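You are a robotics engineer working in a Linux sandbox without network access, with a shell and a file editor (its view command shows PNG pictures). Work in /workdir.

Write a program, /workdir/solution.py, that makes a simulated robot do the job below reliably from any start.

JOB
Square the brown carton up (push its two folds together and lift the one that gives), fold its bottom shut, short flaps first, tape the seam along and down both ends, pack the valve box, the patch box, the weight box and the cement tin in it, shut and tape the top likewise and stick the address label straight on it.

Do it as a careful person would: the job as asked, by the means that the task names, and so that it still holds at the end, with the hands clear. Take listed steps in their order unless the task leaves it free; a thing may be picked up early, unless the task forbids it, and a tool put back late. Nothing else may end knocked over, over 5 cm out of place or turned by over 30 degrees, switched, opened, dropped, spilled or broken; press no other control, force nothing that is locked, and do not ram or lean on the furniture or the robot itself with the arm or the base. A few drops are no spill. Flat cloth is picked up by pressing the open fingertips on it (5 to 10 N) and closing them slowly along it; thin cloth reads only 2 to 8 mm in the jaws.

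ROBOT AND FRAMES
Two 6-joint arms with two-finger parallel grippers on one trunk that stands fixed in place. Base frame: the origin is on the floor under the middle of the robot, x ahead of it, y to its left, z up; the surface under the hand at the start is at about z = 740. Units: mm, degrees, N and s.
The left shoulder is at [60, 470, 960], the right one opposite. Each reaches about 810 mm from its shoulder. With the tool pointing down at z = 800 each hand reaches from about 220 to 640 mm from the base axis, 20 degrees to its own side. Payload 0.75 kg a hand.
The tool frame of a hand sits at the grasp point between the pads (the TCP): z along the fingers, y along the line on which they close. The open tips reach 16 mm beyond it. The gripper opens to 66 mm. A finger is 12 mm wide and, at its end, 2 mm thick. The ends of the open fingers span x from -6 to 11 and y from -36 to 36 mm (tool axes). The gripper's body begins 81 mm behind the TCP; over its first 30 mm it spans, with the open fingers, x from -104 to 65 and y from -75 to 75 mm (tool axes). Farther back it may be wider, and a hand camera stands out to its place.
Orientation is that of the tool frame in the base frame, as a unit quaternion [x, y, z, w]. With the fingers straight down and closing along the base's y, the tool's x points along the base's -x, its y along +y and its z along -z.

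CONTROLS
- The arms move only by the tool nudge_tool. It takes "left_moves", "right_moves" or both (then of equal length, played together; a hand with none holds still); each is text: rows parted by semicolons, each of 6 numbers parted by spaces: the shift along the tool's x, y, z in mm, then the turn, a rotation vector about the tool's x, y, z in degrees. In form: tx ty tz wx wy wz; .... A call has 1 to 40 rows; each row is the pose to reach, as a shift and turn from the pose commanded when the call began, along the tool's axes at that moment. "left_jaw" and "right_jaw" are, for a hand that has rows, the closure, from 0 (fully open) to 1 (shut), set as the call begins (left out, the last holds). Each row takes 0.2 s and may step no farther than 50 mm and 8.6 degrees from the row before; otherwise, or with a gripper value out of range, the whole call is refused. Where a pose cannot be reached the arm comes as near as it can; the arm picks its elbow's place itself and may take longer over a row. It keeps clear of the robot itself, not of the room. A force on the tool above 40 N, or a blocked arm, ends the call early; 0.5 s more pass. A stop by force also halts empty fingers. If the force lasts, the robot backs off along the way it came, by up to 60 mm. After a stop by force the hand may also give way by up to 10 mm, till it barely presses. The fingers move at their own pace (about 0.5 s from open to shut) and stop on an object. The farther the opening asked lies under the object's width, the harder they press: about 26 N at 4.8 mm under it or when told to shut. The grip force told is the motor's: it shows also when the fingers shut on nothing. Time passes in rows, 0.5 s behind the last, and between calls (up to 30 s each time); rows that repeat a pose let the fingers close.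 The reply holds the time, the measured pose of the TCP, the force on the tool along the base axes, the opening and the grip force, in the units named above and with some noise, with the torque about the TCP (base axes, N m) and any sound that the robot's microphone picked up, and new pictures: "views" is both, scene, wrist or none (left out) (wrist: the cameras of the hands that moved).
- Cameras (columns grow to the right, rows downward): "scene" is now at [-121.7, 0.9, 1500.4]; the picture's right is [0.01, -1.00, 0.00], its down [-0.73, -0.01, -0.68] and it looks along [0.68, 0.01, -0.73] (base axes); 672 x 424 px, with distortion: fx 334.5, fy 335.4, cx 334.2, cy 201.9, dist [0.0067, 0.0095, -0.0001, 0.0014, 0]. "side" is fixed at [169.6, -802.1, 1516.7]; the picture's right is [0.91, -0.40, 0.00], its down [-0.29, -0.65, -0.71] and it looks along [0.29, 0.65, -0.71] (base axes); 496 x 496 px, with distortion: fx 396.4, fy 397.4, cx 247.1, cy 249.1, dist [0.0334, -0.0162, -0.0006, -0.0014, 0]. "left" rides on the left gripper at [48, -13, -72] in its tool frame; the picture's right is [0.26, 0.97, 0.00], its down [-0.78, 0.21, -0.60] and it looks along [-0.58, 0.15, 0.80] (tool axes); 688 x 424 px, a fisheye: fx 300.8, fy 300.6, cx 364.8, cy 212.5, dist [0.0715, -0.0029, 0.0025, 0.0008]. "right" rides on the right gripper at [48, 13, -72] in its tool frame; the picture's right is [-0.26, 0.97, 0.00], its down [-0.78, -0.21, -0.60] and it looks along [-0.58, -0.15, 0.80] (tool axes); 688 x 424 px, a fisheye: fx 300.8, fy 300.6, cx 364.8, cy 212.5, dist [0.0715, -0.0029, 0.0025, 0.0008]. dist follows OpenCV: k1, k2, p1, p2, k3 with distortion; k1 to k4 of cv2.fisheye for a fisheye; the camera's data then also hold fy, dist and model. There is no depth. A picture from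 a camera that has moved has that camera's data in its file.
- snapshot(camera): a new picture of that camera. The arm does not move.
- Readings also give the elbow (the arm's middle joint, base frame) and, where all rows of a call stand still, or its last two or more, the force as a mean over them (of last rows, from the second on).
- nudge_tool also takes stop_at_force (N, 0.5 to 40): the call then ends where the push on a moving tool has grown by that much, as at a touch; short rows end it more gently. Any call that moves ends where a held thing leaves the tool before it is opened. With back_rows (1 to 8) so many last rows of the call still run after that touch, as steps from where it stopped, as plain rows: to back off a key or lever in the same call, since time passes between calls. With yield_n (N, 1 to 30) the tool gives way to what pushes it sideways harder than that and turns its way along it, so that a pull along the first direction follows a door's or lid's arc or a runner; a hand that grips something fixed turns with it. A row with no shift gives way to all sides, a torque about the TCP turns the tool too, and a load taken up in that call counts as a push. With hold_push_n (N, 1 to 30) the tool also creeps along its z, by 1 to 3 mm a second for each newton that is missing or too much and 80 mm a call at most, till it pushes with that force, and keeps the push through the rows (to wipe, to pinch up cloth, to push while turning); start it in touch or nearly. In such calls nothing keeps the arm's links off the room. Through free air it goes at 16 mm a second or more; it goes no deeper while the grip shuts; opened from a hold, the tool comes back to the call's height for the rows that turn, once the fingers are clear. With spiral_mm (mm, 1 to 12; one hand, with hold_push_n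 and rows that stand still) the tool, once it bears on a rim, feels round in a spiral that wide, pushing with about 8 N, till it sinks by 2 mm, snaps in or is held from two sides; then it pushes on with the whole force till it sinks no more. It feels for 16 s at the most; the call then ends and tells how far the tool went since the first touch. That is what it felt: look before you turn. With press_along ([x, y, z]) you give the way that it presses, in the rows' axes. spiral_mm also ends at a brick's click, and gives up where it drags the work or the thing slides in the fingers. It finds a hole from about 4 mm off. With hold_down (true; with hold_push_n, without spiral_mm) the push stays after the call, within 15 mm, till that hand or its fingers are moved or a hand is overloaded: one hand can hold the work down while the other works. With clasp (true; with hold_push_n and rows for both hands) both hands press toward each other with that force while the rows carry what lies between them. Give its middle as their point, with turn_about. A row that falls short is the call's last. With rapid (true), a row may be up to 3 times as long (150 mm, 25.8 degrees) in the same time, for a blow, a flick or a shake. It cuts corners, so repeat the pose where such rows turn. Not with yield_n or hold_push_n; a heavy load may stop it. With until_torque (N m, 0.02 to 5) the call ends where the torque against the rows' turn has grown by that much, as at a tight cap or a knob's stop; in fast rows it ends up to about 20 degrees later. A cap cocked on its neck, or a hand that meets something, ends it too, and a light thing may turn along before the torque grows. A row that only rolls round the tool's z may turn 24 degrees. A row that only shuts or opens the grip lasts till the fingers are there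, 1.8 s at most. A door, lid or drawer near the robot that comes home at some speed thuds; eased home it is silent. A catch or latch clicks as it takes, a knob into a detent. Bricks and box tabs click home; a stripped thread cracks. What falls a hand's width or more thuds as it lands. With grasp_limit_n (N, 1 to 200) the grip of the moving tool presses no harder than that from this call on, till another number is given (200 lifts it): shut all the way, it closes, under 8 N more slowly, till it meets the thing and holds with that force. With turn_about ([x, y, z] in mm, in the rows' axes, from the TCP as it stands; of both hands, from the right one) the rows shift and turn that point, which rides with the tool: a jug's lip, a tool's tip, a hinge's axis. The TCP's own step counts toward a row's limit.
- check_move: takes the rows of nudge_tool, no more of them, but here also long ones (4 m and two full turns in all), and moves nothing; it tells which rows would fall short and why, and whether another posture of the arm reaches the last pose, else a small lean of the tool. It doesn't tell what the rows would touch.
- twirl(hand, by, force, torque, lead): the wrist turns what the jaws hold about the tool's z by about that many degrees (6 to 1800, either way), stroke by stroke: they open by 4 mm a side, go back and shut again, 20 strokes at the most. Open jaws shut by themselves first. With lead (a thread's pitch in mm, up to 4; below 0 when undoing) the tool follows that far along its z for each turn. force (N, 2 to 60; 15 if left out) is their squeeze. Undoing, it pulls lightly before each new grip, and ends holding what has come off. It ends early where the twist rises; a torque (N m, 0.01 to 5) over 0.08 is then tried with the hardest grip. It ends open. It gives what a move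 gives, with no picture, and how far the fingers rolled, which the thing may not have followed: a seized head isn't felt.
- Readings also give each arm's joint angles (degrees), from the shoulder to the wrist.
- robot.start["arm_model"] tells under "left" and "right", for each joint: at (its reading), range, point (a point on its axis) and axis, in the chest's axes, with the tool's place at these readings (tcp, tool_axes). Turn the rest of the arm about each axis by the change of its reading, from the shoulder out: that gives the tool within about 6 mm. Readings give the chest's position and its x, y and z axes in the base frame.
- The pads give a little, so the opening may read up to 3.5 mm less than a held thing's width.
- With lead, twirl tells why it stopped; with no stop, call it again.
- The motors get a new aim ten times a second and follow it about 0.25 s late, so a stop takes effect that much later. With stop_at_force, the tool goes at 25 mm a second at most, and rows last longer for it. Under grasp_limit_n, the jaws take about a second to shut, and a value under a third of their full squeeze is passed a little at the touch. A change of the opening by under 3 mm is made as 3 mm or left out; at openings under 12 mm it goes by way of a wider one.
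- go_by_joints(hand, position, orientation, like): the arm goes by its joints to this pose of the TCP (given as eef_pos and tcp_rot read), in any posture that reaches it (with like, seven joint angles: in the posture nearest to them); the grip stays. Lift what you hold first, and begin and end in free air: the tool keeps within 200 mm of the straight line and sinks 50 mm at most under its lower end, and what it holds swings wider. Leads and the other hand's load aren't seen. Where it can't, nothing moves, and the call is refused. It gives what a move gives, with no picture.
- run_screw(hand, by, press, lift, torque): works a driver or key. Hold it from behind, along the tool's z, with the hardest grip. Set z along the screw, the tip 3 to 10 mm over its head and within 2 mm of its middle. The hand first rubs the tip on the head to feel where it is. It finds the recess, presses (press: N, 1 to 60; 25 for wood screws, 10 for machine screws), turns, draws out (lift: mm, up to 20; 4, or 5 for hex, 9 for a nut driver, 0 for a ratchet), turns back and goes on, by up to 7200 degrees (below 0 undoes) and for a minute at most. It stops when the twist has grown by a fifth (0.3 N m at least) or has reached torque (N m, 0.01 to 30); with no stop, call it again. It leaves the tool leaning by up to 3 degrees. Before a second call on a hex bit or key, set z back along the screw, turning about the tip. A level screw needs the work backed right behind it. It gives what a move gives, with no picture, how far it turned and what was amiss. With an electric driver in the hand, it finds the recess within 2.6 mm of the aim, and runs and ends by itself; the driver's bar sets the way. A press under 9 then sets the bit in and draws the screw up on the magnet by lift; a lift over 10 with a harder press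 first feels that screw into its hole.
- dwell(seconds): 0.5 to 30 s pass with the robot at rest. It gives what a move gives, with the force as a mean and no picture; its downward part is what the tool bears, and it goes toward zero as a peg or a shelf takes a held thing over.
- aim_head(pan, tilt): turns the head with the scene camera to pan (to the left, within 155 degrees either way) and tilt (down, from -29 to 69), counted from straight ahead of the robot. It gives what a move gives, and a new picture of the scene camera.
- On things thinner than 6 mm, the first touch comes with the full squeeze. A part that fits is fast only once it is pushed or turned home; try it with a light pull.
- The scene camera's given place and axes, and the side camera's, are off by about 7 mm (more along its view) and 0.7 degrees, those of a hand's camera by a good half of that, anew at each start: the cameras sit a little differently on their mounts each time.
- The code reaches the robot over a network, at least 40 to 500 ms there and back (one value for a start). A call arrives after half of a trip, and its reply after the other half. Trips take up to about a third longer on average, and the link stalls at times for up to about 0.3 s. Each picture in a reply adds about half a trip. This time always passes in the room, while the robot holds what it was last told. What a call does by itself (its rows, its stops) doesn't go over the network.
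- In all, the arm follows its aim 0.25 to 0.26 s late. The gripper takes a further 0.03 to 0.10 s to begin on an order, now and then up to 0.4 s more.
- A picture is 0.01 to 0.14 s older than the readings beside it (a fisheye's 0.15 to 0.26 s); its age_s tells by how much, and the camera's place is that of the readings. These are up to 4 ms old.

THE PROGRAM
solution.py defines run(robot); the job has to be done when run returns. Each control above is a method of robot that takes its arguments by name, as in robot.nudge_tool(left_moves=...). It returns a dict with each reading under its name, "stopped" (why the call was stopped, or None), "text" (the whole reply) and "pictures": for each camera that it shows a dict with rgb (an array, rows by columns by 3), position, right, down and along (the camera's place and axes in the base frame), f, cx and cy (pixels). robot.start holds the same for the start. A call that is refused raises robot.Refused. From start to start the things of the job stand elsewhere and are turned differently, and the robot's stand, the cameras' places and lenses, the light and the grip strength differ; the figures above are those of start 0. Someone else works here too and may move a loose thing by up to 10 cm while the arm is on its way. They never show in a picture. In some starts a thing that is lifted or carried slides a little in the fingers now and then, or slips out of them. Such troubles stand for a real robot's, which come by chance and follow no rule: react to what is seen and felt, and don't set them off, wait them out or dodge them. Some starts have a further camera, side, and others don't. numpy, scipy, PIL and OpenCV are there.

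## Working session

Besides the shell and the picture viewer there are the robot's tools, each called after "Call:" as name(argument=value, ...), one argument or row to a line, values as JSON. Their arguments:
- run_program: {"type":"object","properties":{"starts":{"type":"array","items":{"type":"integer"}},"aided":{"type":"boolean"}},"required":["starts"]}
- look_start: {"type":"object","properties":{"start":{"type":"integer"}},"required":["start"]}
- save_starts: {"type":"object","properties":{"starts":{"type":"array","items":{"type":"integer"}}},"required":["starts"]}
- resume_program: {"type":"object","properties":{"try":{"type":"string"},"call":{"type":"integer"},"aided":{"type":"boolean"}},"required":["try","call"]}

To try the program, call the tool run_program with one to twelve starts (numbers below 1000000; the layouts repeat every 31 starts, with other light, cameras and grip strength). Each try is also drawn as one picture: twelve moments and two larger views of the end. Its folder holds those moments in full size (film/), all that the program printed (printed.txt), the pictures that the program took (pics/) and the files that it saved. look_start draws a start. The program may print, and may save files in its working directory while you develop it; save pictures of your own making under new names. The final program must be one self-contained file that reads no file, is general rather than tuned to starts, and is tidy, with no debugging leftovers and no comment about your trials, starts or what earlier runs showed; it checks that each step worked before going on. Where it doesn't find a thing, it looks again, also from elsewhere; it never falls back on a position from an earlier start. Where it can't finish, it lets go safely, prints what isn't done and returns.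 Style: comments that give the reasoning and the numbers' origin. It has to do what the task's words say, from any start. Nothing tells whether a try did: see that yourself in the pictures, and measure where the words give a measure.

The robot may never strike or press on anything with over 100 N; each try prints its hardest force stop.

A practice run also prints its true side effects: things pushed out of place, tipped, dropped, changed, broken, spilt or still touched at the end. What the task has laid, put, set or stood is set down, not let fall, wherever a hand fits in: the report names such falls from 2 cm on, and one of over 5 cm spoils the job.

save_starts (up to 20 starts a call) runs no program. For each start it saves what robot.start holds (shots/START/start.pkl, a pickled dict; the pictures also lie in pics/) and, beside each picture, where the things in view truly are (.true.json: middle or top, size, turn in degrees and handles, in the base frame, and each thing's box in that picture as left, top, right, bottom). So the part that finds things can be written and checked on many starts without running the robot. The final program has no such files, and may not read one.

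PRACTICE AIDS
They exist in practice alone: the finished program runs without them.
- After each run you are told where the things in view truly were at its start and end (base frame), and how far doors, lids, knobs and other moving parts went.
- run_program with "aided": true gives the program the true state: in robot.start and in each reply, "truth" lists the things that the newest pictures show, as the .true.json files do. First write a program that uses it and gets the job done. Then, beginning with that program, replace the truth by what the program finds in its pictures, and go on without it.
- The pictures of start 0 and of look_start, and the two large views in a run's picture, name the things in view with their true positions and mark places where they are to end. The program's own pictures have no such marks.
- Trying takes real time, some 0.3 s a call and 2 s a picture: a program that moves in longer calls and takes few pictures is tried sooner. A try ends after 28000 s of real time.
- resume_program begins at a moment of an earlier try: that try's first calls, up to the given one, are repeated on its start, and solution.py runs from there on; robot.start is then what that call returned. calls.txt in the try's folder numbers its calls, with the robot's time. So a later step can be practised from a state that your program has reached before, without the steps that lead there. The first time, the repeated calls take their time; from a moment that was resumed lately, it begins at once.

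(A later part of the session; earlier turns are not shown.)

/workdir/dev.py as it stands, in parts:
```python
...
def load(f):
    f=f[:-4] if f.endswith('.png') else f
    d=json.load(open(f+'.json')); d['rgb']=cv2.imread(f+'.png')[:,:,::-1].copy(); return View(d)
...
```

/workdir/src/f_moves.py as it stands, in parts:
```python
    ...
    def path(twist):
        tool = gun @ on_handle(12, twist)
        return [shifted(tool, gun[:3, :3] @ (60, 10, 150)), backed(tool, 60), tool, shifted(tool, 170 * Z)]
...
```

Call:
run_program(
  starts=[80,81,82,83,84,85],
)

```text
start 80: the program ran to its end; ended at 1402 s after 615 calls; force stops 0; side effects: none; picture: runs/128_start80/film.png
truly, at the start (base frame, mm): brown carton middle [358.0, -160.0, 742.0], turned -87.0 degrees; valve box middle [441.0, 71.0, 761.0], turned -70.0 degrees; brown carton inside top [313.0, -162.0, 828.0], turned -87.0 degrees; patch box middle [327.0, 180.0, 756.0], turned -75.0 degrees; weight box middle [435.0, 179.0, 757.0], turned 173.0 degrees; cement tin middle [297.0, 71.0, 766.0], turned 60.0 degrees; address label middle [557.0, 33.0, 815.0], turned -84.0 degrees; brown carton left wall middle [356.0, -125.0, 749.0], turned to 2.0 degrees (shut 90.0, open 0.0); brown carton left top flap middle [446.0, -120.0, 749.0], turned to 0.0 degrees (shut 90.0, open 0.0); brown carton front top flap middle [451.0, -155.0, 742.0], turned to 0.0 degrees (shut 90.0, open 0.0); brown carton left bottom flap middle [266.0, -130.0, 749.0], turned to 0.0 degrees (shut 90.0, open 0.0); brown carton front bottom flap middle [264.0, -165.0, 742.0], turned to 0.0 degrees (shut 90.0, open 0.0); brown carton back wall middle [367.0, -330.0, 752.0], turned to 178.0 degrees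 (shut 90.0, open 0.0); brown carton back top flap middle [461.0, -324.0, 752.0], turned to 0.0 degrees (shut 90.0, open 0.0); brown carton back bottom flap middle [274.0, -335.0, 752.0], turned to 0.0 degrees (shut 90.0, open 0.0); spare tape roll middle [470.0, 300.0, 764.0], turned -90.0 degrees
truly, at the end (base frame, mm): brown carton middle [469.0, -130.0, 792.0], turned -53.0 degrees; valve box middle [471.0, -208.0, 768.0], turned -51.0 degrees; brown carton inside top [399.0, -183.0, 748.0], turned -53.0 degrees; patch box middle [351.0, -174.0, 763.0], turned -52.0 degrees; weight box middle [415.0, -141.0, 763.0], turned 124.0 degrees; cement tin middle [406.0, -250.0, 773.0], turned 90.0 degrees; address label middle [435.0, -158.0, 845.0], turned -142.0 degrees; brown carton right top flap middle [447.0, -248.0, 839.0], turned to 90.0 degrees (shut 90.0, open 0.0); brown carton back top flap middle [367.0, -212.0, 843.0], turned to 90.1 degrees (shut 90.0, open 0.0); brown carton front top flap middle [434.0, -156.0, 843.0], turned to 90.3 degrees (shut 90.0, open 0.0); brown carton right wall middle [474.0, -282.0, 792.0], turned to 88.6 degrees (shut 90.0, open 0.0)
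truly, parts that move: brown carton left wall turns from 90 (shut) to 0 (open) degrees: 2 at the start, 2 to 133 on the way, 88.6 at the end; brown carton left top flap turns from 90 (shut) to 0 (open) degrees: 0 at the start, 0 to 115.2 on the way, 90 at the end; brown carton front top flap turns from 90 (shut) to 0 (open) degrees: 0 at the start, -1.7 to 90.3 on the way, 90.3 at the end; brown carton left bottom flap turns from 90 (shut) to 0 (open) degrees: 0 at the start, 0 to 111.6 on the way, 89.7 at the end; brown carton front bottom flap turns from 90 (shut) to 0 (open) degrees: 0 at the start, -1.5 to 90.3 on the way, 90 at the end; brown carton back wall turns from 90 (shut) to 0 (open) degrees: 178 at the start, 47 to 178 on the way, 91.4 at the end; brown carton back top flap turns from 90 (shut) to 0 (open) degrees: 0 at the start, 0 to 90.3 on the way, 90.1 at the end; brown carton back bottom flap turns from 90 (shut) to 0 (open) degrees: 0 at the start, -1.5 to 90.3 on the way, 90 at the end
Trying again, as the left hand has met something.
Trying again, as the left hand has lost what it held.
Done: the carton is packed, taped and labelled.

start 81: the program ran to its end; ended at 1230 s after 591 calls; force stops 0; side effects: none; picture: runs/128_start81/film.png
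truly, at the start (base frame, mm): brown carton middle [383.0, -177.0, 742.0], turned -85.0 degrees; valve box middle [310.0, 129.0, 761.0], turned -22.0 degrees; brown carton inside top [339.0, -181.0, 828.0], turned -85.0 degrees; patch box middle [327.0, 247.0, 756.0], turned 3.0 degrees; weight box middle [453.0, 143.0, 757.0], turned -133.0 degrees; cement tin middle [399.0, 9.0, 766.0], turned 175.0 degrees; address label middle [576.0, 36.0, 815.0], turned -118.0 degrees; brown carton left bottom flap middle [291.0, -150.0, 749.0], turned to 0.0 degrees (shut 90.0, open 0.0); brown carton left wall middle [380.0, -142.0, 749.0], turned to 2.0 degrees (shut 90.0, open 0.0); brown carton front bottom flap middle [290.0, -185.0, 742.0], turned to 0.0 degrees (shut 90.0, open 0.0); brown carton left top flap middle [470.0, -135.0, 749.0], turned to 0.0 degrees (shut 90.0, open 0.0); brown carton front top flap middle [477.0, -169.0, 742.0], turned to 0.0 degrees (shut 90.0, open 0.0); brown carton back bottom flap middle [304.0, -355.0, 752.0], turned to 0.0 degrees (shut 90.0, open 0.0); brown carton back wall middle [398.0, -346.0, 752.0], turned to 178.0 degrees (shut 90.0, open 0.0); brown carton right bottom flap middle [311.0, -389.0, 745.0], turned to -0.0 degrees (shut 90.0, open 0.0); brown carton right wall middle [401.0, -382.0, 745.0], turned to 2.0 degrees (shut 90.0, open 0.0)
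truly, at the end (base frame, mm): brown carton middle [465.0, -130.0, 792.0], turned -52.0 degrees; valve box middle [465.0, -206.0, 768.0], turned 126.0 degrees; brown carton inside top [397.0, -184.0, 748.0], turned -52.0 degrees; patch box middle [345.0, -179.0, 763.0], turned -52.0 degrees; weight box middle [406.0, -130.0, 764.0], turned 128.0 degrees; cement tin middle [400.0, -250.0, 773.0], turned -148.0 degrees; address label middle [437.0, -161.0, 845.0], turned -142.0 degrees; brown carton right top flap middle [445.0, -248.0, 839.0], turned to 90.0 degrees (shut 90.0, open 0.0); brown carton back top flap middle [365.0, -213.0, 843.0], turned to 90.1 degrees (shut 90.0, open 0.0); brown carton front top flap middle [431.0, -157.0, 843.0], turned to 90.3 degrees (shut 90.0, open 0.0); brown carton right wall middle [472.0, -281.0, 792.0], turned to 88.6 degrees (shut 90.0, open 0.0)
truly, parts that move: brown carton left bottom flap turns from 90 (shut) to 0 (open) degrees: 0 at the start, 0 to 111.7 on the way, 89.7 at the end; brown carton left wall turns from 90 (shut) to 0 (open) degrees: 2 at the start, 2 to 134.2 on the way, 88.6 at the end; brown carton front bottom flap turns from 90 (shut) to 0 (open) degrees: 0 at the start, -1.4 to 90.3 on the way, 90 at the end; brown carton left top flap turns from 90 (shut) to 0 (open) degrees: 0 at the start, 0 to 117.2 on the way, 90 at the end; brown carton front top flap turns from 90 (shut) to 0 (open) degrees: 0 at the start, -1.5 to 90.3 on the way, 90.3 at the end; brown carton back bottom flap turns from 90 (shut) to 0 (open) degrees: 0 at the start, -1.5 to 90.3 on the way, 90 at the end; brown carton back wall turns from 90 (shut) to 0 (open) degrees: 178 at the start, 45.8 to 178 on the way, 91.4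 at the end; brown carton right bottom flap turns from 90 (shut) to 0 (open) degrees: -0 at the start, -0 to 119.1 on the way, 89.7 at the end
Done: the carton is packed, taped and labelled.

start 82: the program ran to its end; ended at 1351 s after 680 calls; force stops 0; side effects: none; picture: runs/128_start82/film.png
truly, at the start (base frame, mm): brown carton middle [396.0, -129.0, 742.0], turned -98.0 degrees; valve box middle [470.0, 227.0, 761.0], turned 78.0 degrees; brown carton inside top [352.0, -123.0, 828.0], turned -98.0 degrees; patch box middle [335.0, 97.0, 756.0], turned -9.0 degrees; weight box middle [341.0, 291.0, 757.0], turned -93.0 degrees; cement tin middle [437.0, 81.0, 766.0], turned -34.0 degrees; address label middle [582.0, 108.0, 815.0], turned -111.0 degrees; brown carton left bottom flap middle [312.0, -82.0, 749.0], turned to 0.0 degrees (shut 90.0, open 0.0); brown carton left wall middle [401.0, -94.0, 749.0], turned to 2.0 degrees (shut 90.0, open 0.0); brown carton front bottom flap middle [303.0, -116.0, 742.0], turned to 0.0 degrees (shut 90.0, open 0.0); brown carton left top flap middle [490.0, -106.0, 749.0], turned to 0.0 degrees (shut 90.0, open 0.0); brown carton front top flap middle [489.0, -142.0, 742.0], turned to 0.0 degrees (shut 90.0, open 0.0); brown carton back bottom flap middle [280.0, -284.0, 752.0], turned to 0.0 degrees (shut 90.0, open 0.0); brown carton back wall middle [373.0, -297.0, 752.0], turned to 178.0 degrees (shut 90.0, open 0.0); brown carton back top flap middle [466.0, -310.0, 752.0], turned to 0.0 degrees (shut 90.0, open 0.0); spare tape roll middle [470.0, 350.0, 764.0], turned -90.0 degrees
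truly, at the end (base frame, mm): brown carton middle [471.0, -134.0, 792.0], turned -52.0 degrees; valve box middle [482.0, -198.0, 768.0], turned 121.0 degrees; brown carton inside top [403.0, -188.0, 748.0], turned -52.0 degrees; patch box middle [350.0, -179.0, 763.0], turned -52.0 degrees; weight box middle [412.0, -133.0, 764.0], turned -51.0 degrees; address label middle [444.0, -163.0, 845.0], turned -142.0 degrees; brown carton right top flap middle [451.0, -251.0, 839.0], turned to 90.0 degrees (shut 90.0, open 0.0); brown carton back top flap middle [369.0, -216.0, 843.0], turned to 90.2 degrees (shut 90.0, open 0.0); brown carton front top flap middle [437.0, -161.0, 843.0], turned to 90.3 degrees (shut 90.0, open 0.0); brown carton right wall middle [478.0, -284.0, 792.0], turned to 89.3 degrees (shut 90.0, open 0.0); brown carton left top flap middle [355.0, -126.0, 839.0], turned to 90.0 degrees (shut 90.0, open 0.0)
truly, parts that move: brown carton left bottom flap turns from 90 (shut) to 0 (open) degrees: 0 at the start, 0 to 115.5 on the way, 89.7 at the end; brown carton left wall turns from 90 (shut) to 0 (open) degrees: 2 at the start, 2 to 133.6 on the way, 89.3 at the end; brown carton front bottom flap turns from 90 (shut) to 0 (open) degrees: 0 at the start, -0.2 to 90.3 on the way, 90 at the end; brown carton left top flap turns from 90 (shut) to 0 (open) degrees: 0 at the start, 0 to 118.1 on the way, 90 at the end; brown carton front top flap turns from 90 (shut) to 0 (open) degrees: 0 at the start, -1.4 to 90.3 on the way, 90.3 at the end; brown carton back bottom flap turns from 90 (shut) to 0 (open) degrees: 0 at the start, -2.4 to 90.3 on the way, 90 at the end; brown carton back wall turns from 90 (shut) to 0 (open) degrees: 178 at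 the start, 46.4 to 178 on the way, 90.7 at the end; brown carton back top flap turns from 90 (shut) to 0 (open) degrees: 0 at the start, 0 to 90.3 on the way, 90.2 at the end
Trying again, as the left hand has lost what it held.
Trying again, as the left hand has lost what it held.
Trying again, as the cement tin isn't in the jaws.
Done: the carton is packed, taped and labelled.

start 83: the program ran to its end; ended at 1358 s after 629 calls; force stops 0; side effects: none; picture: runs/128_start83/film.png
truly, at the start (base frame, mm): brown carton middle [515.0, -186.0, 742.0], turned -92.0 degrees; valve box middle [365.0, 47.0, 761.0], turned 4.0 degrees; brown carton inside top [470.0, -185.0, 828.0], turned -92.0 degrees; patch box middle [403.0, 198.0, 756.0], turned 108.0 degrees; weight box middle [499.0, 138.0, 757.0], turned -173.0 degrees; cement tin middle [461.0, 3.0, 766.0], turned 43.0 degrees; address label middle [600.0, 77.0, 815.0], turned -97.0 degrees; brown carton back wall middle [510.0, -356.0, 752.0], turned to 178.0 degrees (shut 90.0, open 0.0); brown carton back bottom flap middle [416.0, -353.0, 752.0], turned to 0.0 degrees (shut 90.0, open 0.0); brown carton right wall middle [509.0, -391.0, 745.0], turned to 2.0 degrees (shut 90.0, open 0.0); brown carton right bottom flap middle [419.0, -389.0, 745.0], turned to -0.0 degrees (shut 90.0, open 0.0); brown carton back top flap middle [604.0, -359.0, 752.0], turned to 0.0 degrees (shut 90.0, open 0.0); brown carton front bottom flap middle [421.0, -183.0, 742.0], turned to 0.0 degrees (shut 90.0, open 0.0); brown carton left wall middle [516.0, -151.0, 749.0], turned to 2.0 degrees (shut 90.0, open 0.0); brown carton left bottom flap middle [426.0, -148.0, 749.0], turned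 to 0.0 degrees (shut 90.0, open 0.0); brown carton front top flap middle [608.0, -189.0, 742.0], turned to 0.0 degrees (shut 90.0, open 0.0)
truly, at the end (base frame, mm): brown carton middle [484.0, -114.0, 792.0], turned -50.0 degrees; valve box middle [481.0, -184.0, 768.0], turned -52.0 degrees; brown carton inside top [417.0, -169.0, 748.0], turned -50.0 degrees; patch box middle [364.0, -172.0, 763.0], turned -48.0 degrees; weight box middle [425.0, -122.0, 764.0], turned 130.0 degrees; cement tin middle [423.0, -237.0, 773.0], turned 16.0 degrees; address label middle [449.0, -146.0, 845.0], turned -140.0 degrees; brown carton right top flap middle [467.0, -229.0, 839.0], turned to 90.0 degrees (shut 90.0, open 0.0); brown carton back top flap middle [383.0, -197.0, 843.0], turned to 90.1 degrees (shut 90.0, open 0.0); brown carton front top flap middle [451.0, -141.0, 843.0], turned to 90.3 degrees (shut 90.0, open 0.0); brown carton right wall middle [495.0, -263.0, 792.0], turned to 90.1 degrees (shut 90.0, open 0.0)
truly, parts that move: brown carton back wall turns from 90 (shut) to 0 (open) degrees: 178 at the start, 45 to 178 on the way, 89.9 at the end; brown carton back bottom flap turns from 90 (shut) to 0 (open) degrees: 0 at the start, -1.5 to 90.3 on the way, 90 at the end; brown carton right wall turns from 90 (shut) to 0 (open) degrees: 2 at the start, 2 to 135 on the way, 90.1 at the end; brown carton right bottom flap turns from 90 (shut) to 0 (open) degrees: -0 at the start, -0 to 118.9 on the way, 89.7 at the end; brown carton back top flap turns from 90 (shut) to 0 (open) degrees: 0 at the start, 0 to 90.3 on the way, 90.1 at the end; brown carton front bottom flap turns from 90 (shut) to 0 (open) degrees: 0 at the start, -1.5 to 90.3 on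 the way, 90 at the end; brown carton left wall turns from 90 (shut) to 0 (open) degrees: 2 at the start, 2 to 135 on the way, 90.1 at the end; brown carton left bottom flap turns from 90 (shut) to 0 (open) degrees: 0 at the start, 0 to 110.8 on the way, 89.7 at the end
Trying again, as the left hand has met something.
Trying again, as the left hand has lost what it held.
Done: the carton is packed, taped and labelled.

start 84: the program ran to its end; ended at 1430 s after 636 calls; force stops 0; side effects: none; picture: runs/128_start84/film.png
truly, at the start (base frame, mm): valve box middle [318.0, -77.0, 761.0], turned -86.0 degrees; brown carton inside top [422.0, -263.0, 828.0], turned -97.0 degrees; patch box middle [342.0, 25.0, 756.0], turned 169.0 degrees; weight box middle [467.0, 140.0, 757.0], turned -9.0 degrees; cement tin middle [402.0, -67.0, 766.0], turned -125.0 degrees; address label middle [572.0, 13.0, 815.0], turned -78.0 degrees; brown carton back bottom flap middle [352.0, -425.0, 752.0], turned to 0.0 degrees (shut 90.0, open 0.0); brown carton back wall middle [445.0, -437.0, 752.0], turned to 178.0 degrees (shut 90.0, open 0.0); brown carton right bottom flap middle [351.0, -460.0, 745.0], turned to -0.0 degrees (shut 90.0, open 0.0); brown carton front bottom flap middle [374.0, -257.0, 742.0], turned to 0.0 degrees (shut 90.0, open 0.0); brown carton right wall middle [441.0, -472.0, 745.0], turned to 2.0 degrees (shut 90.0, open 0.0); brown carton left bottom flap middle [382.0, -222.0, 749.0], turned to 0.0 degrees (shut 90.0, open 0.0); brown carton left wall middle [471.0, -234.0, 749.0], turned to 2.0 degrees (shut 90.0, open 0.0); brown carton back top flap middle [538.0, -449.0, 752.0], turned to 0.0 degrees (shut 90.0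, open 0.0); brown carton right top flap middle [530.0, -483.0, 745.0], turned to -0.0 degrees (shut 90.0, open 0.0); brown carton front top flap middle [560.0, -280.0, 742.0], turned to 0.0 degrees (shut 90.0, open 0.0)
truly, at the end (base frame, mm): brown carton middle [462.0, -129.0, 792.0], turned -50.0 degrees; valve box middle [459.0, -206.0, 768.0], turned 128.0 degrees; brown carton inside top [395.0, -184.0, 748.0], turned -50.0 degrees; patch box middle [337.0, -183.0, 763.0], turned -51.0 degrees; weight box middle [396.0, -135.0, 764.0], turned 128.0 degrees; cement tin middle [395.0, -256.0, 773.0], turned -110.0 degrees; address label middle [433.0, -161.0, 845.0], turned -139.0 degrees; brown carton right top flap middle [445.0, -245.0, 839.0], turned to 90.0 degrees (shut 90.0, open 0.0); brown carton back top flap middle [362.0, -213.0, 843.0], turned to 90.1 degrees (shut 90.0, open 0.0); brown carton front top flap middle [429.0, -156.0, 843.0], turned to 90.3 degrees (shut 90.0, open 0.0); brown carton right wall middle [473.0, -279.0, 792.0], turned to 89.6 degrees (shut 90.0, open 0.0)
truly, parts that move: brown carton back bottom flap turns from 90 (shut) to 0 (open) degrees: 0 at the start, -1.3 to 90.3 on the way, 90 at the end; brown carton back wall turns from 90 (shut) to 0 (open) degrees: 178 at the start, 47.1 to 178 on the way, 90.4 at the end; brown carton right bottom flap turns from 90 (shut) to 0 (open) degrees: -0 at the start, -0.1 to 118.5 on the way, 89.7 at the end; brown carton front bottom flap turns from 90 (shut) to 0 (open) degrees: 0 at the start, 0 to 90.3 on the way, 90 at the end; brown carton right wall turns from 90 (shut) to 0 (open) degrees: 2 at the start, 2 to 132.9 on the way, 89.6 at the end; brown carton left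 bottom flap turns from 90 (shut) to 0 (open) degrees: 0 at the start, -0.1 to 107.3 on the way, 89.7 at the end; brown carton left wall turns from 90 (shut) to 0 (open) degrees: 2 at the start, 2 to 132.9 on the way, 89.6 at the end; brown carton back top flap turns from 90 (shut) to 0 (open) degrees: 0 at the start, -1.1 to 90.3 on the way, 90.1 at the end
Done: the carton is packed, taped and labelled.

start 85: the program ran to its end; ended at 1278 s after 634 calls; force stops 0; side effects: none; picture: runs/128_start85/film.png
truly, at the start (base frame, mm): valve box middle [369.0, -9.0, 761.0], turned 98.0 degrees; brown carton inside top [455.0, -205.0, 828.0], turned -103.0 degrees; patch box middle [350.0, 126.0, 756.0], turned -87.0 degrees; weight box middle [453.0, 40.0, 757.0], turned 169.0 degrees; cement tin middle [538.0, 149.0, 766.0], turned 155.0 degrees; address label middle [555.0, 30.0, 815.0], turned -90.0 degrees; spare tape roll middle [470.0, 250.0, 764.0], turned -90.0 degrees; label feeder middle [581.0, 30.0, 777.0], turned -90.0 degrees; brown carton front bottom flap middle [407.0, -194.0, 742.0], turned to 0.0 degrees (shut 90.0, open 0.0); brown carton left bottom flap middle [418.0, -161.0, 749.0], turned to 0.0 degrees (shut 90.0, open 0.0); brown carton back bottom flap middle [369.0, -360.0, 752.0], turned to 0.0 degrees (shut 90.0, open 0.0); brown carton left wall middle [506.0, -181.0, 749.0], turned to 2.0 degrees (shut 90.0, open 0.0); brown carton back wall middle [461.0, -381.0, 752.0], turned to 178.0 degrees (shut 90.0, open 0.0); brown carton left top flap middle [594.0, -201.0, 749.0], turned to 0.0 degrees (shut 90.0, open 0.0); brown carton front top flap middle [590.0, -236.0, 742.0], turned to 0.0 degrees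 (shut 90.0, open 0.0); brown carton back top flap middle [552.0, -402.0, 752.0], turned to 0.0 degrees (shut 90.0, open 0.0)
truly, at the end (base frame, mm): brown carton middle [487.0, -124.0, 792.0], turned -55.0 degrees; valve box middle [483.0, -196.0, 768.0], turned 123.0 degrees; brown carton inside top [416.0, -174.0, 748.0], turned -55.0 degrees; patch box middle [363.0, -164.0, 763.0], turned -61.0 degrees; weight box middle [424.0, -118.0, 764.0], turned 129.0 degrees; cement tin middle [417.0, -240.0, 773.0], turned 166.0 degrees; address label middle [459.0, -154.0, 845.0], turned -144.0 degrees; brown carton right top flap middle [461.0, -241.0, 839.0], turned to 90.0 degrees (shut 90.0, open 0.0); brown carton back top flap middle [383.0, -203.0, 843.0], turned to 90.1 degrees (shut 90.0, open 0.0); brown carton front top flap middle [451.0, -149.0, 843.0], turned to 90.3 degrees (shut 90.0, open 0.0); brown carton right wall middle [486.0, -276.0, 792.0], turned to 88.3 degrees (shut 90.0, open 0.0)
truly, parts that move: brown carton front bottom flap turns from 90 (shut) to 0 (open) degrees: 0 at the start, -3.8 to 90.3 on the way, 90 at the end; brown carton left bottom flap turns from 90 (shut) to 0 (open) degrees: 0 at the start, 0 to 114.3 on the way, 89.7 at the end; brown carton back bottom flap turns from 90 (shut) to 0 (open) degrees: 0 at the start, -2.1 to 90.3 on the way, 90 at the end; brown carton left wall turns from 90 (shut) to 0 (open) degrees: 2 at the start, 2 to 133.2 on the way, 88.3 at the end; brown carton back wall turns from 90 (shut) to 0 (open) degrees: 178 at the start, 46.8 to 178 on the way, 91.7 at the end; brown carton left top flap turns from 90 (shut) to 0 (open) degrees: 0 at the start, 0 to 116 on the way, 90 at the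 end; brown carton front top flap turns from 90 (shut) to 0 (open) degrees: 0 at the start, -2.4 to 90.3 on the way, 90.3 at the end; brown carton back top flap turns from 90 (shut) to 0 (open) degrees: 0 at the start, -0.6 to 90.3 on the way, 90.1 at the end
Done: the carton is packed, taped and labelled.
```

```bash
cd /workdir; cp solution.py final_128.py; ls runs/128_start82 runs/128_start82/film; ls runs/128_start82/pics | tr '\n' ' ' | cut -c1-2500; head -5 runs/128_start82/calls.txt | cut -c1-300
```

```text
runs/128_start82:
calls.txt
film
film.png
pics
printed.txt
solution.py

runs/128_start82/film:
00_0s.png
01_75s.png
02_234s.png
03_411s.png
04_557s.png
05_764s.png
06_841s.png
07_938s.png
08_1090s.png
09_1266s.png
10_1351s.png
11_1351s.png
000_left.json 000_left.png 000_right.json 000_right.png 000_scene.json 000_scene.png 000_side.json 000_side.png 004_left.json 004_left.png 005_right.json 005_right.png 008_left.json 008_left.png 009_right.json 009_right.png 010_scene.json 010_scene.png 011_scene.json 011_scene.png 012_scene.json 012_scene.png 013_scene.json 013_scene.png 014_scene.json 014_scene.png 015_scene.json 015_scene.png 016_scene.json 016_scene.png 017_scene.json 017_scene.png 019_left.json 019_left.png 020_right.json 020_right.png 023_left.json 023_left.png 024_right.json 024_right.png 026_left.json 026_left.png 027_right.json 027_right.png 030_left.json 030_left.png 031_right.json 031_right.png 033_left.json 033_left.png 034_right.json 034_right.png 037_left.json 037_left.png 038_right.json 038_right.png 042_scene.json 042_scene.png 043_scene.json 043_scene.png 045_scene.json 045_scene.png 047_scene.json 047_scene.png 049_scene.json 049_scene.png 051_scene.json 051_scene.png 053_scene.json 053_scene.png 057_left.json 057_left.png 075_left.json 075_left.png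 091_scene.json 091_scene.png 095_scene.json 095_scene.png 107_scene.json 107_scene.png 118_scene.json 118_scene.png 154_scene.json 154_scene.png 166_scene.json 166_scene.png 169_scene.json 169_scene.png 181_scene.json 181_scene.png 219_scene.json 219_scene.png 223_right.json 223_right.png 227_right.json 227_right.png 237_right.json 237_right.png 240_right.json 240_right.png 245_right.json 245_right.png 259_right.json 259_right.png 280_right.json 280_right.png 291_right.json 291_right.png 305_scene.json 305_scene.png 309_right.json 309_right.png 312_right.json 312_right.png 315_scene.json 315_scene.png 316_scene.json 316_scene.png 319_right.json 319_right.png 322_scene.json 322_scene.png 339_scene.json 339_scene.png 354_scene.json 354_scene.png 357_scene.json 357_scene.png 362_left.json 362_left.png 375_scene.json 375_scene.png 378_left.json 378_left.png 382_scene.json 382_scene.png 385_left.json 385_left.png 401_scene.json 401_scene.png 404_scene.json 404_scene.png 407_left.json 407_left.png 422_scene.json 422_scene.png 425_left.json 425_left.png 428_scene.json 428_scene.png 431_left.json 431_left.png 446_scene.json 446_scene.png 449_scene.json 449_scene.png 452_left.json 452_left.png 455_left.json 455_left.png 457_scene.json 457_scene.png 460_left.json 460_left.png 471_scene.json 471_scene.png 474_scene.json 474_scene.png 489_scene.json 489_scene.png 492_left.json 492_left.png 494_scene.json 494_scene.png 497_left.json 497_lef
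1 0.8 s go_by_joints
2 1.6 s go_by_joints
3 4.3 s nudge_tool
4 4.4 s snapshot
5 4.5 s snapshot
```

View /workdir/runs/128_start82/film.png

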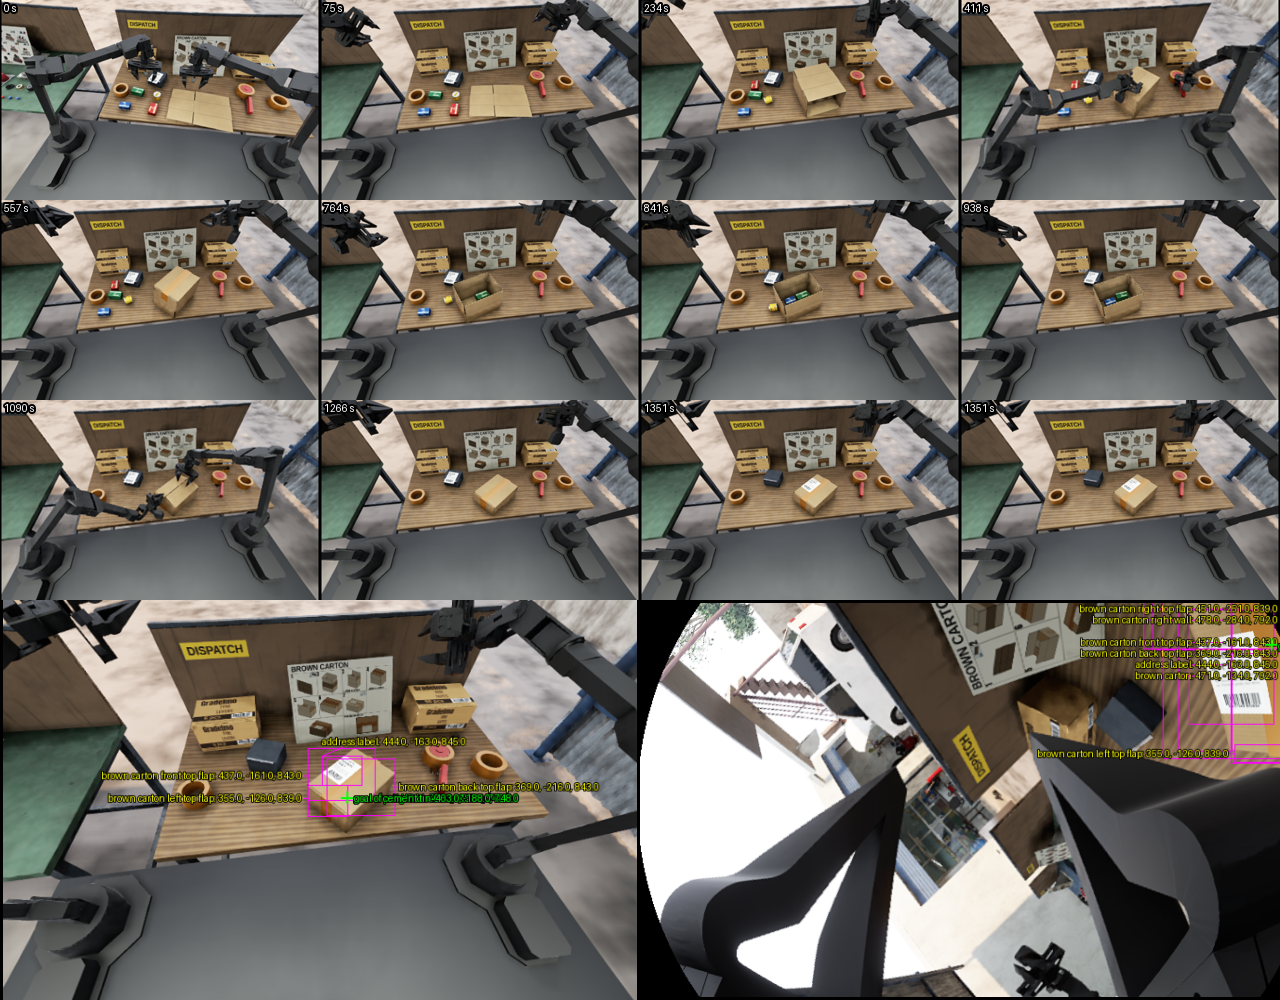

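```bash
cd /workdir && cat runs/128_start82/pics/492_left.json | head -c 700; echo; sed -n '470,560p' runs/128_start82/calls.txt | grep -v nudge_tool | tr '\n' ';'; echo; ls runs/128_start82/pics | grep png | awk -F_ '$1>470' | tr '\n' ' '; cat mont.py
```

```text
{"position": [289.6, 263.6, 881.9], "right": [0.8562, 0.4982, -0.1367], "down": [0.2644, -0.1953, 0.9444], "along": [0.4439, -0.8447, -0.299], "f": 300.8, "cx": 364.8, "cy": 212.5, "fy": 300.6, "dist": [0.0715, -0.0029, 0.0025, 0.0008], "model": "fisheye", "age_s": 0.181}
472 907.0 s snapshot;487 938.0 s snapshot;490 943.8 s snapshot;493 948.1 s snapshot;496 955.0 s go_by_joints;508 985.3 s snapshot;510 988.6 s go_by_joints;517 1024.5 s dwell;521 1034.5 s snapshot;524 1041.4 s go_by_joints;540 1084.1 s dwell;549 1105.9 s go_by_joints;555 1121.4 s snapshot;559 1127.8 s snapshot;
471_scene.png 474_scene.png 489_scene.png 492_left.png 494_scene.png 497_left.png 499_scene.png 502_left.png 504_scene.png 507_left.png 522_scene.png 525_left.png 528_scene.png 543_scene.png 556_scene.png 591_scene.png 595_right.png 599_right.png 608_right.png 611_right.png 615_right.png 628_right.png 646_right.png 661_right.png 675_scene.png 678_scene.png 679_scene.png 684_right.png 687_scene.png 689_scene.png 692_left.png 704_right.png 718_scene.png 719_scene.png import sys,cv2,numpy as np
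# usage: mont.py out cols scale files...
out,cols,sc=sys.argv[1],int(sys.argv[2]),float(sys.argv[3])
ims=[]
for f in sys.argv[4:]:
    crop=None
    if ':' in f: f,c=f.split(':'); crop=[int(v) for v in c.split(',')]
    im=cv2.imread(f)
    if crop: im=im[crop[1]:crop[3],crop[0]:crop[2]]
    im=cv2.resize(im,None,fx=sc,fy=sc,interpolation=cv2.INTER_CUBIC if sc>1 else cv2.INTER_AREA)
    cv2.putText(im,f.split('/')[-1][:-4],(2,12),0,0.45,(0,255,255),1); ims.append(im)
h=max(i.shape[0] for i in ims); w=max(i.shape[1] for i in ims)
ims=[cv2.copyMakeBorder(i,0,h-i.shape[0],0,w-i.shape[1],0) for i in ims]
while len(ims)%cols: ims.append(np.zeros((h,w,3),np.uint8))
cv2.imwrite(out,np.vstack([np.hstack(ims[k:k+cols]) for k in range(0,len(ims),cols)]))
```

```bash
cd /workdir && P=runs/128_start82/pics; python3 mont.py v/a.png 3 0.62 $P/489_scene.png $P/492_left.png $P/497_left.png $P/502_left.png $P/504_scene.png $P/507_left.png $P/522_scene.png $P/525_left.png $P/528_scene.png
```

```text
(no output)
```

View /workdir/v/a.png

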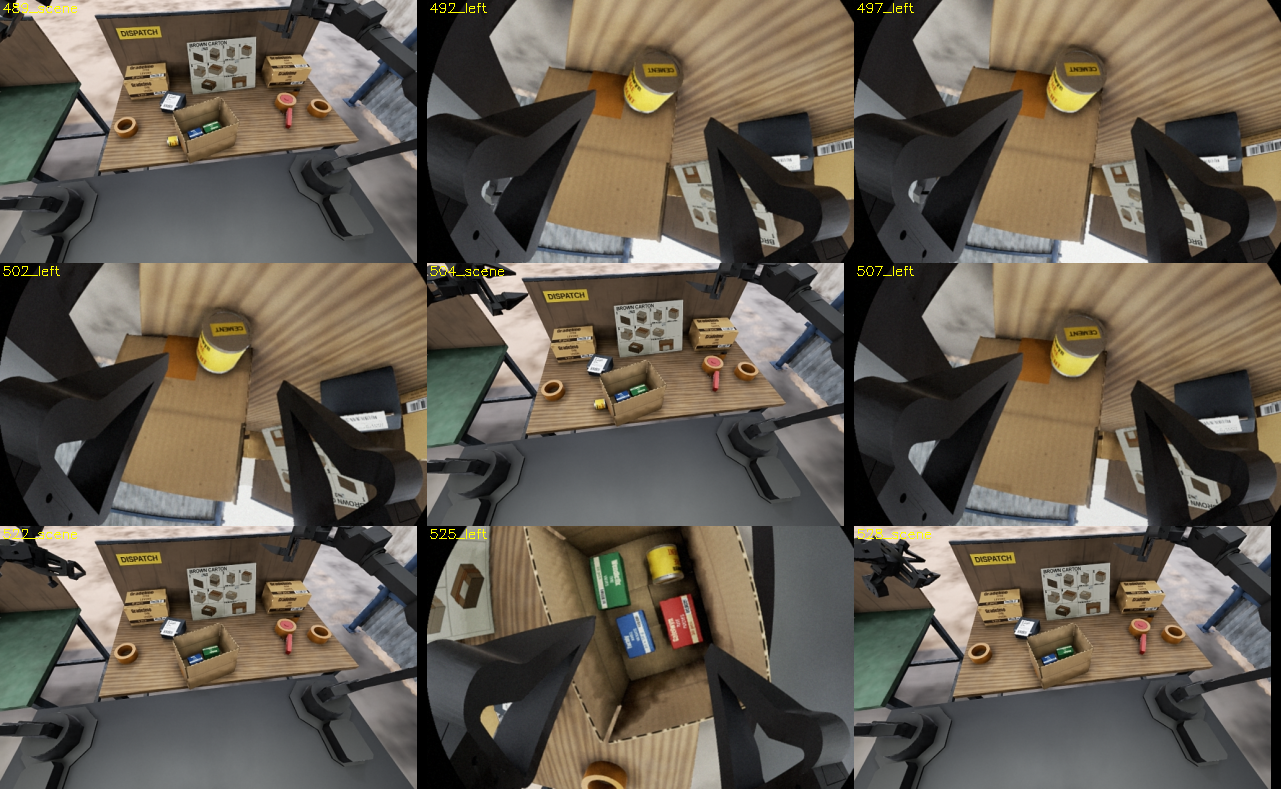

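```bash
cd /workdir && cat > sheet.py <<'E'
# sheet.py RUN starts... : per start: bottom tape (head, far end), contents, top tape far end, end picture
import sys,glob,json,cv2,numpy as np,os
run=sys.argv[1]; rows=[]
def proj(j,p):
    d=np.array(p)-j['position']; return j['cx']+j['f']*(d@j['right'])/(d@j['along']), j['cy']+j['f']*(d@j['down'])/(d@j['along'])
def head(f,p,half=62):
    j=json.load(open(f[:-3]+'json')); u,v=[int(x) for x in proj(j,p)]
    return cv2.resize(cv2.imread(f)[v-half:v+half,u-half:u+half],(250,250),interpolation=cv2.INTER_CUBIC)
def hand(f):
    return cv2.resize(cv2.imread(f)[0:380,170:550],(250,250),interpolation=cv2.INTER_AREA)
for s in sys.argv[2:]:
    P=sorted(glob.glob(f'runs/{run}_start{s}/pics/*.png'),key=lambda f:int(os.path.basename(f).split('_')[0]))
    cam=[os.path.basename(f)[:-4].split('_')[1] for f in P]; num=[int(os.path.basename(f).split('_')[0]) for f in P]
    chk=[k for k in range(2,len(P)) if cam[k-2:k+1]==['scene','scene','right'] and num[k-1]==num[k-2]+1 and num[k]>100]
    lefts=[k for k in range(len(P)) if cam[k]=='left' and chk and chk[0]<k<chk[-1]]
    b=[k for k in chk if k<lefts[0]][-1]; t=chk[-1]
    ims=[head(P[b-1],(385,-182,850)),hand(P[b]),hand(P[lefts[-1]]),hand(P[t]),head(P[-1],(400,-182,800),55)]
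    for im,k in zip(ims,(b-1,b,lefts[-1],t,-1)): cv2.putText(im,f'{s}:{num[k]}',(2,12),0,0.45,(0,255,255),1)
    rows.append(np.hstack(ims))
cv2.imwrite('v/a.png',np.vstack(rows))
E
python3 sheet.py 128 80 81 82 83 84 85
```

```text
(no output)
```

View /workdir/v/a.png

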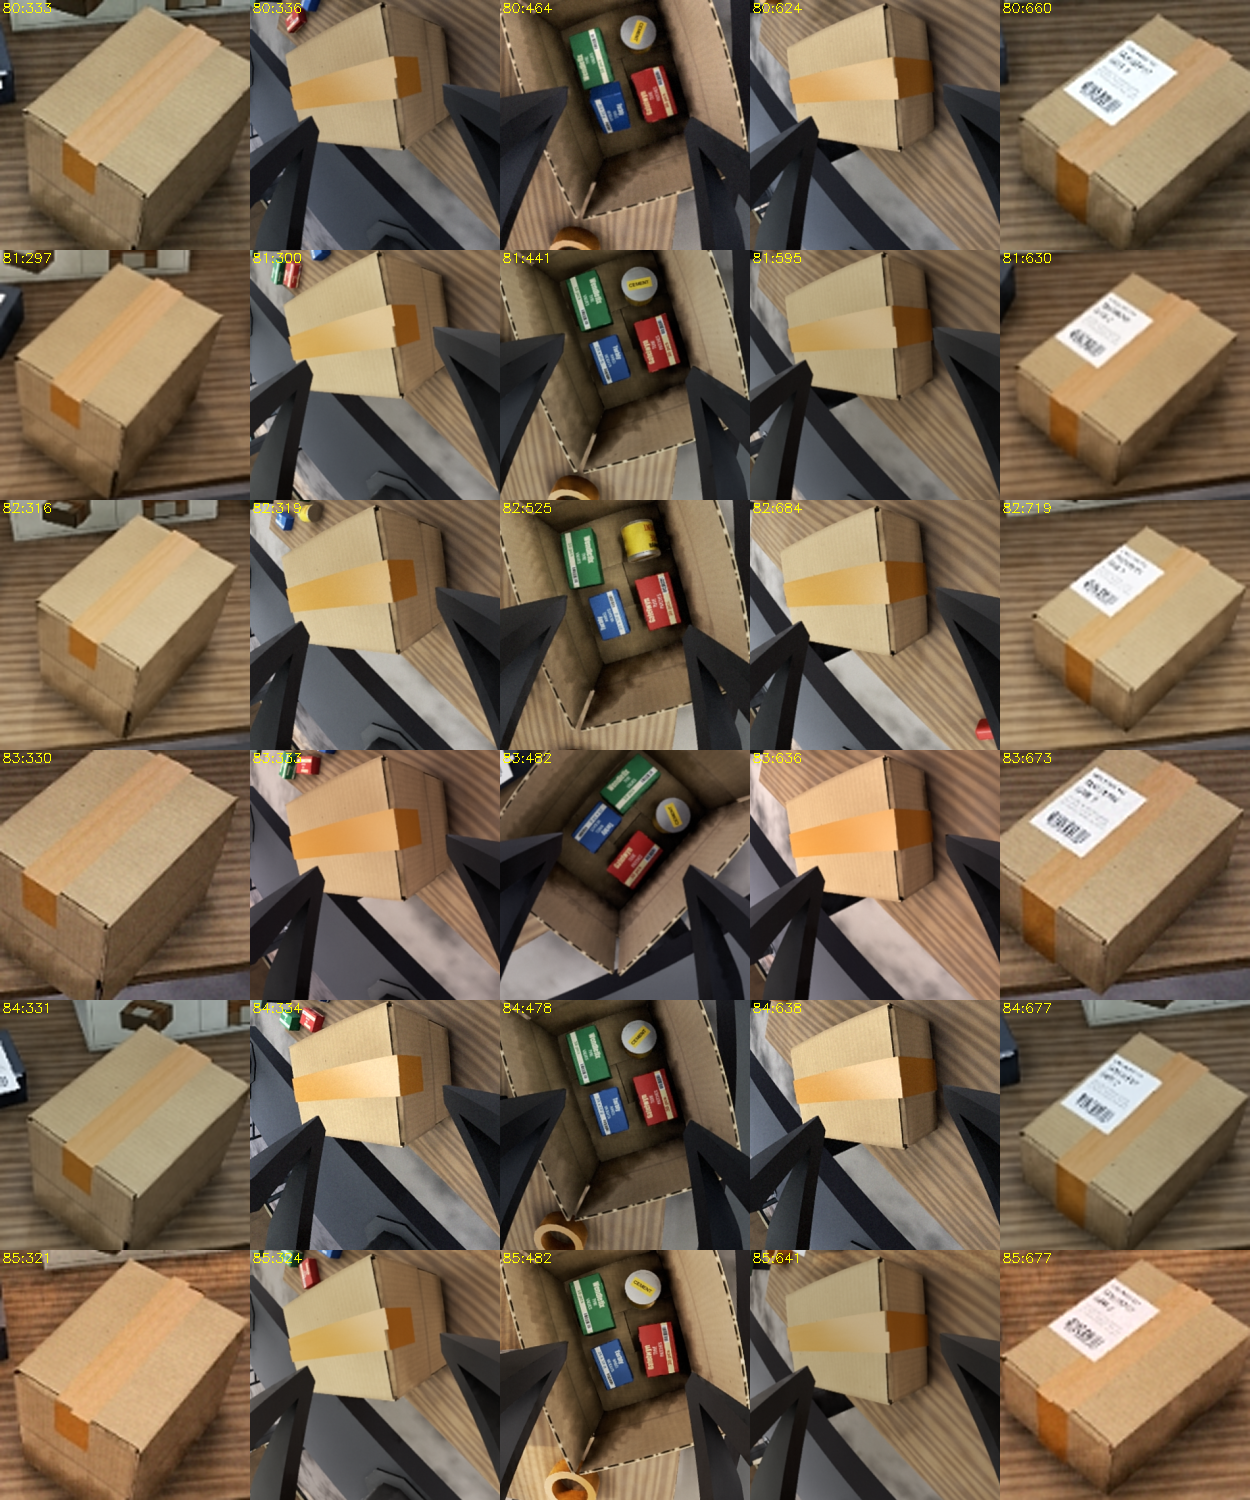

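```bash
cd /workdir && for s in 80 83; do ls runs/128_start$s/pics | grep png | awk -F_ '$1>40 && $1<200' | sed 's/.png//' | tr '\n' ' '; echo; ls runs/128_start$s/pics | grep png | awk -F_ '$1>335 && $1<490' | sed 's/.png//' | tr '\n' ' '; echo; done; python3 - <<'E'
import glob,os,json,cv2,numpy as np
for s in (80,83):
    P=sorted(glob.glob(f'runs/128_start{s}/pics/*_scene.png'))
    P=[f for f in P if 40<int(os.path.basename(f)[:3])<135 or 335<int(os.path.basename(f)[:3])<490]
    ims=[]
    for f in P:
        j=json.load(open(f[:-3]+'json')); d=np.array((400,60,760))-j['position']
        u,v=int(j['cx']+j['f']*(d@j['right'])/(d@j['along'])),int(j['cy']+j['f']*(d@j['down'])/(d@j['along']))
        im=cv2.resize(cv2.imread(f)[v-65:v+55,u-100:u+90],None,fx=1.3,fy=1.3,interpolation=cv2.INTER_CUBIC)
        cv2.putText(im,f'{s}:'+os.path.basename(f)[:3],(2,12),0,0.45,(0,255,255),1); ims.append(im)
    while len(ims)%6: ims.append(0*ims[0])
    cv2.imwrite(f'v/b{s}.png',np.vstack([np.hstack(ims[k:k+6]) for k in range(0,len(ims),6)]))
E
```

```text
043_scene 044_scene 046_scene 048_scene 050_scene 052_scene 054_scene 058_left 077_left 095_left 105_left 108_left 123_scene 126_left 145_scene 179_scene 192_scene 195_scene 
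336_right 339_scene 356_scene 371_scene 374_scene 379_left 395_scene 398_scene 401_left 416_scene 419_left 422_scene 425_left 440_scene 443_scene 446_left 461_scene 464_left 467_scene 482_scene 
042_scene 043_scene 045_scene 047_scene 049_scene 051_scene 053_scene 057_left 067_left 071_left 090_left 108_scene 118_scene 128_scene 164_scene 175_scene 187_scene 190_scene 
336_scene 353_scene 368_scene 371_scene 376_left 392_scene 395_scene 398_left 413_scene 416_left 419_scene 422_left 437_scene 440_scene 443_left 457_scene 461_scene 464_left 479_scene 482_left 485_scene 
```

View /workdir/v/b80.png

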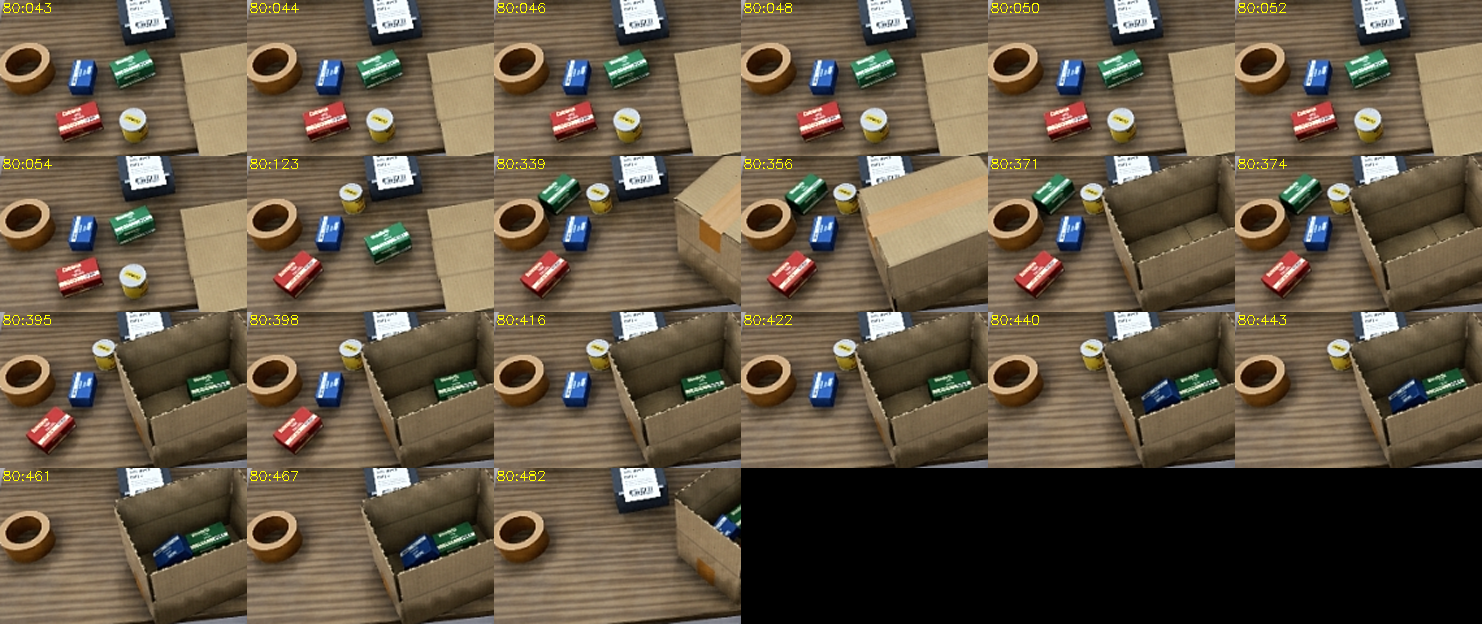

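```bash
cd /workdir && P=runs/128_start80/pics; Q=runs/128_start83/pics; python3 mont.py v/a.png 3 0.6 $P/095_left.png $P/105_left.png $P/108_left.png $Q/057_left.png $Q/067_left.png $Q/071_left.png; for f in $P/095_left $P/105_left $P/108_left $Q/057_left $Q/067_left $Q/071_left; do cut -c1-40 $f.json; echo; done; sed -n '90,110p' runs/128_start80/calls.txt | tr '\n' ';'
```

```text
{"position": [387.4, 162.9, 929.3], "rig

{"position": [390.0, 164.7, 928.0], "rig

{"position": [339.8, 143.0, 929.3], "rig

{"position": [254.2, 27.1, 931.5], "righ

{"position": [253.9, 23.2, 930.5], "righ

{"position": [251.4, -38.5, 929.5], "rig

90 178.6 s nudge_tool;91 179.8 s nudge_tool;92 180.1 s snapshot;93 181.8 s nudge_tool;94 183.0 s nudge_tool;95 184.7 s nudge_tool;96 185.9 s nudge_tool;97 188.9 s nudge_tool;98 191.9 s nudge_tool;99 192.9 s nudge_tool;100 194.5 s nudge_tool;101 198.9 s nudge_tool;102 200.0 s go_by_joints;103 203.0 s nudge_tool;104 203.3 s snapshot;105 209.1 s nudge_tool;106 210.9 s nudge_tool;107 211.2 s snapshot;108 212.9 s nudge_tool;109 214.1 s nudge_tool;110 215.7 s nudge_tool;
```

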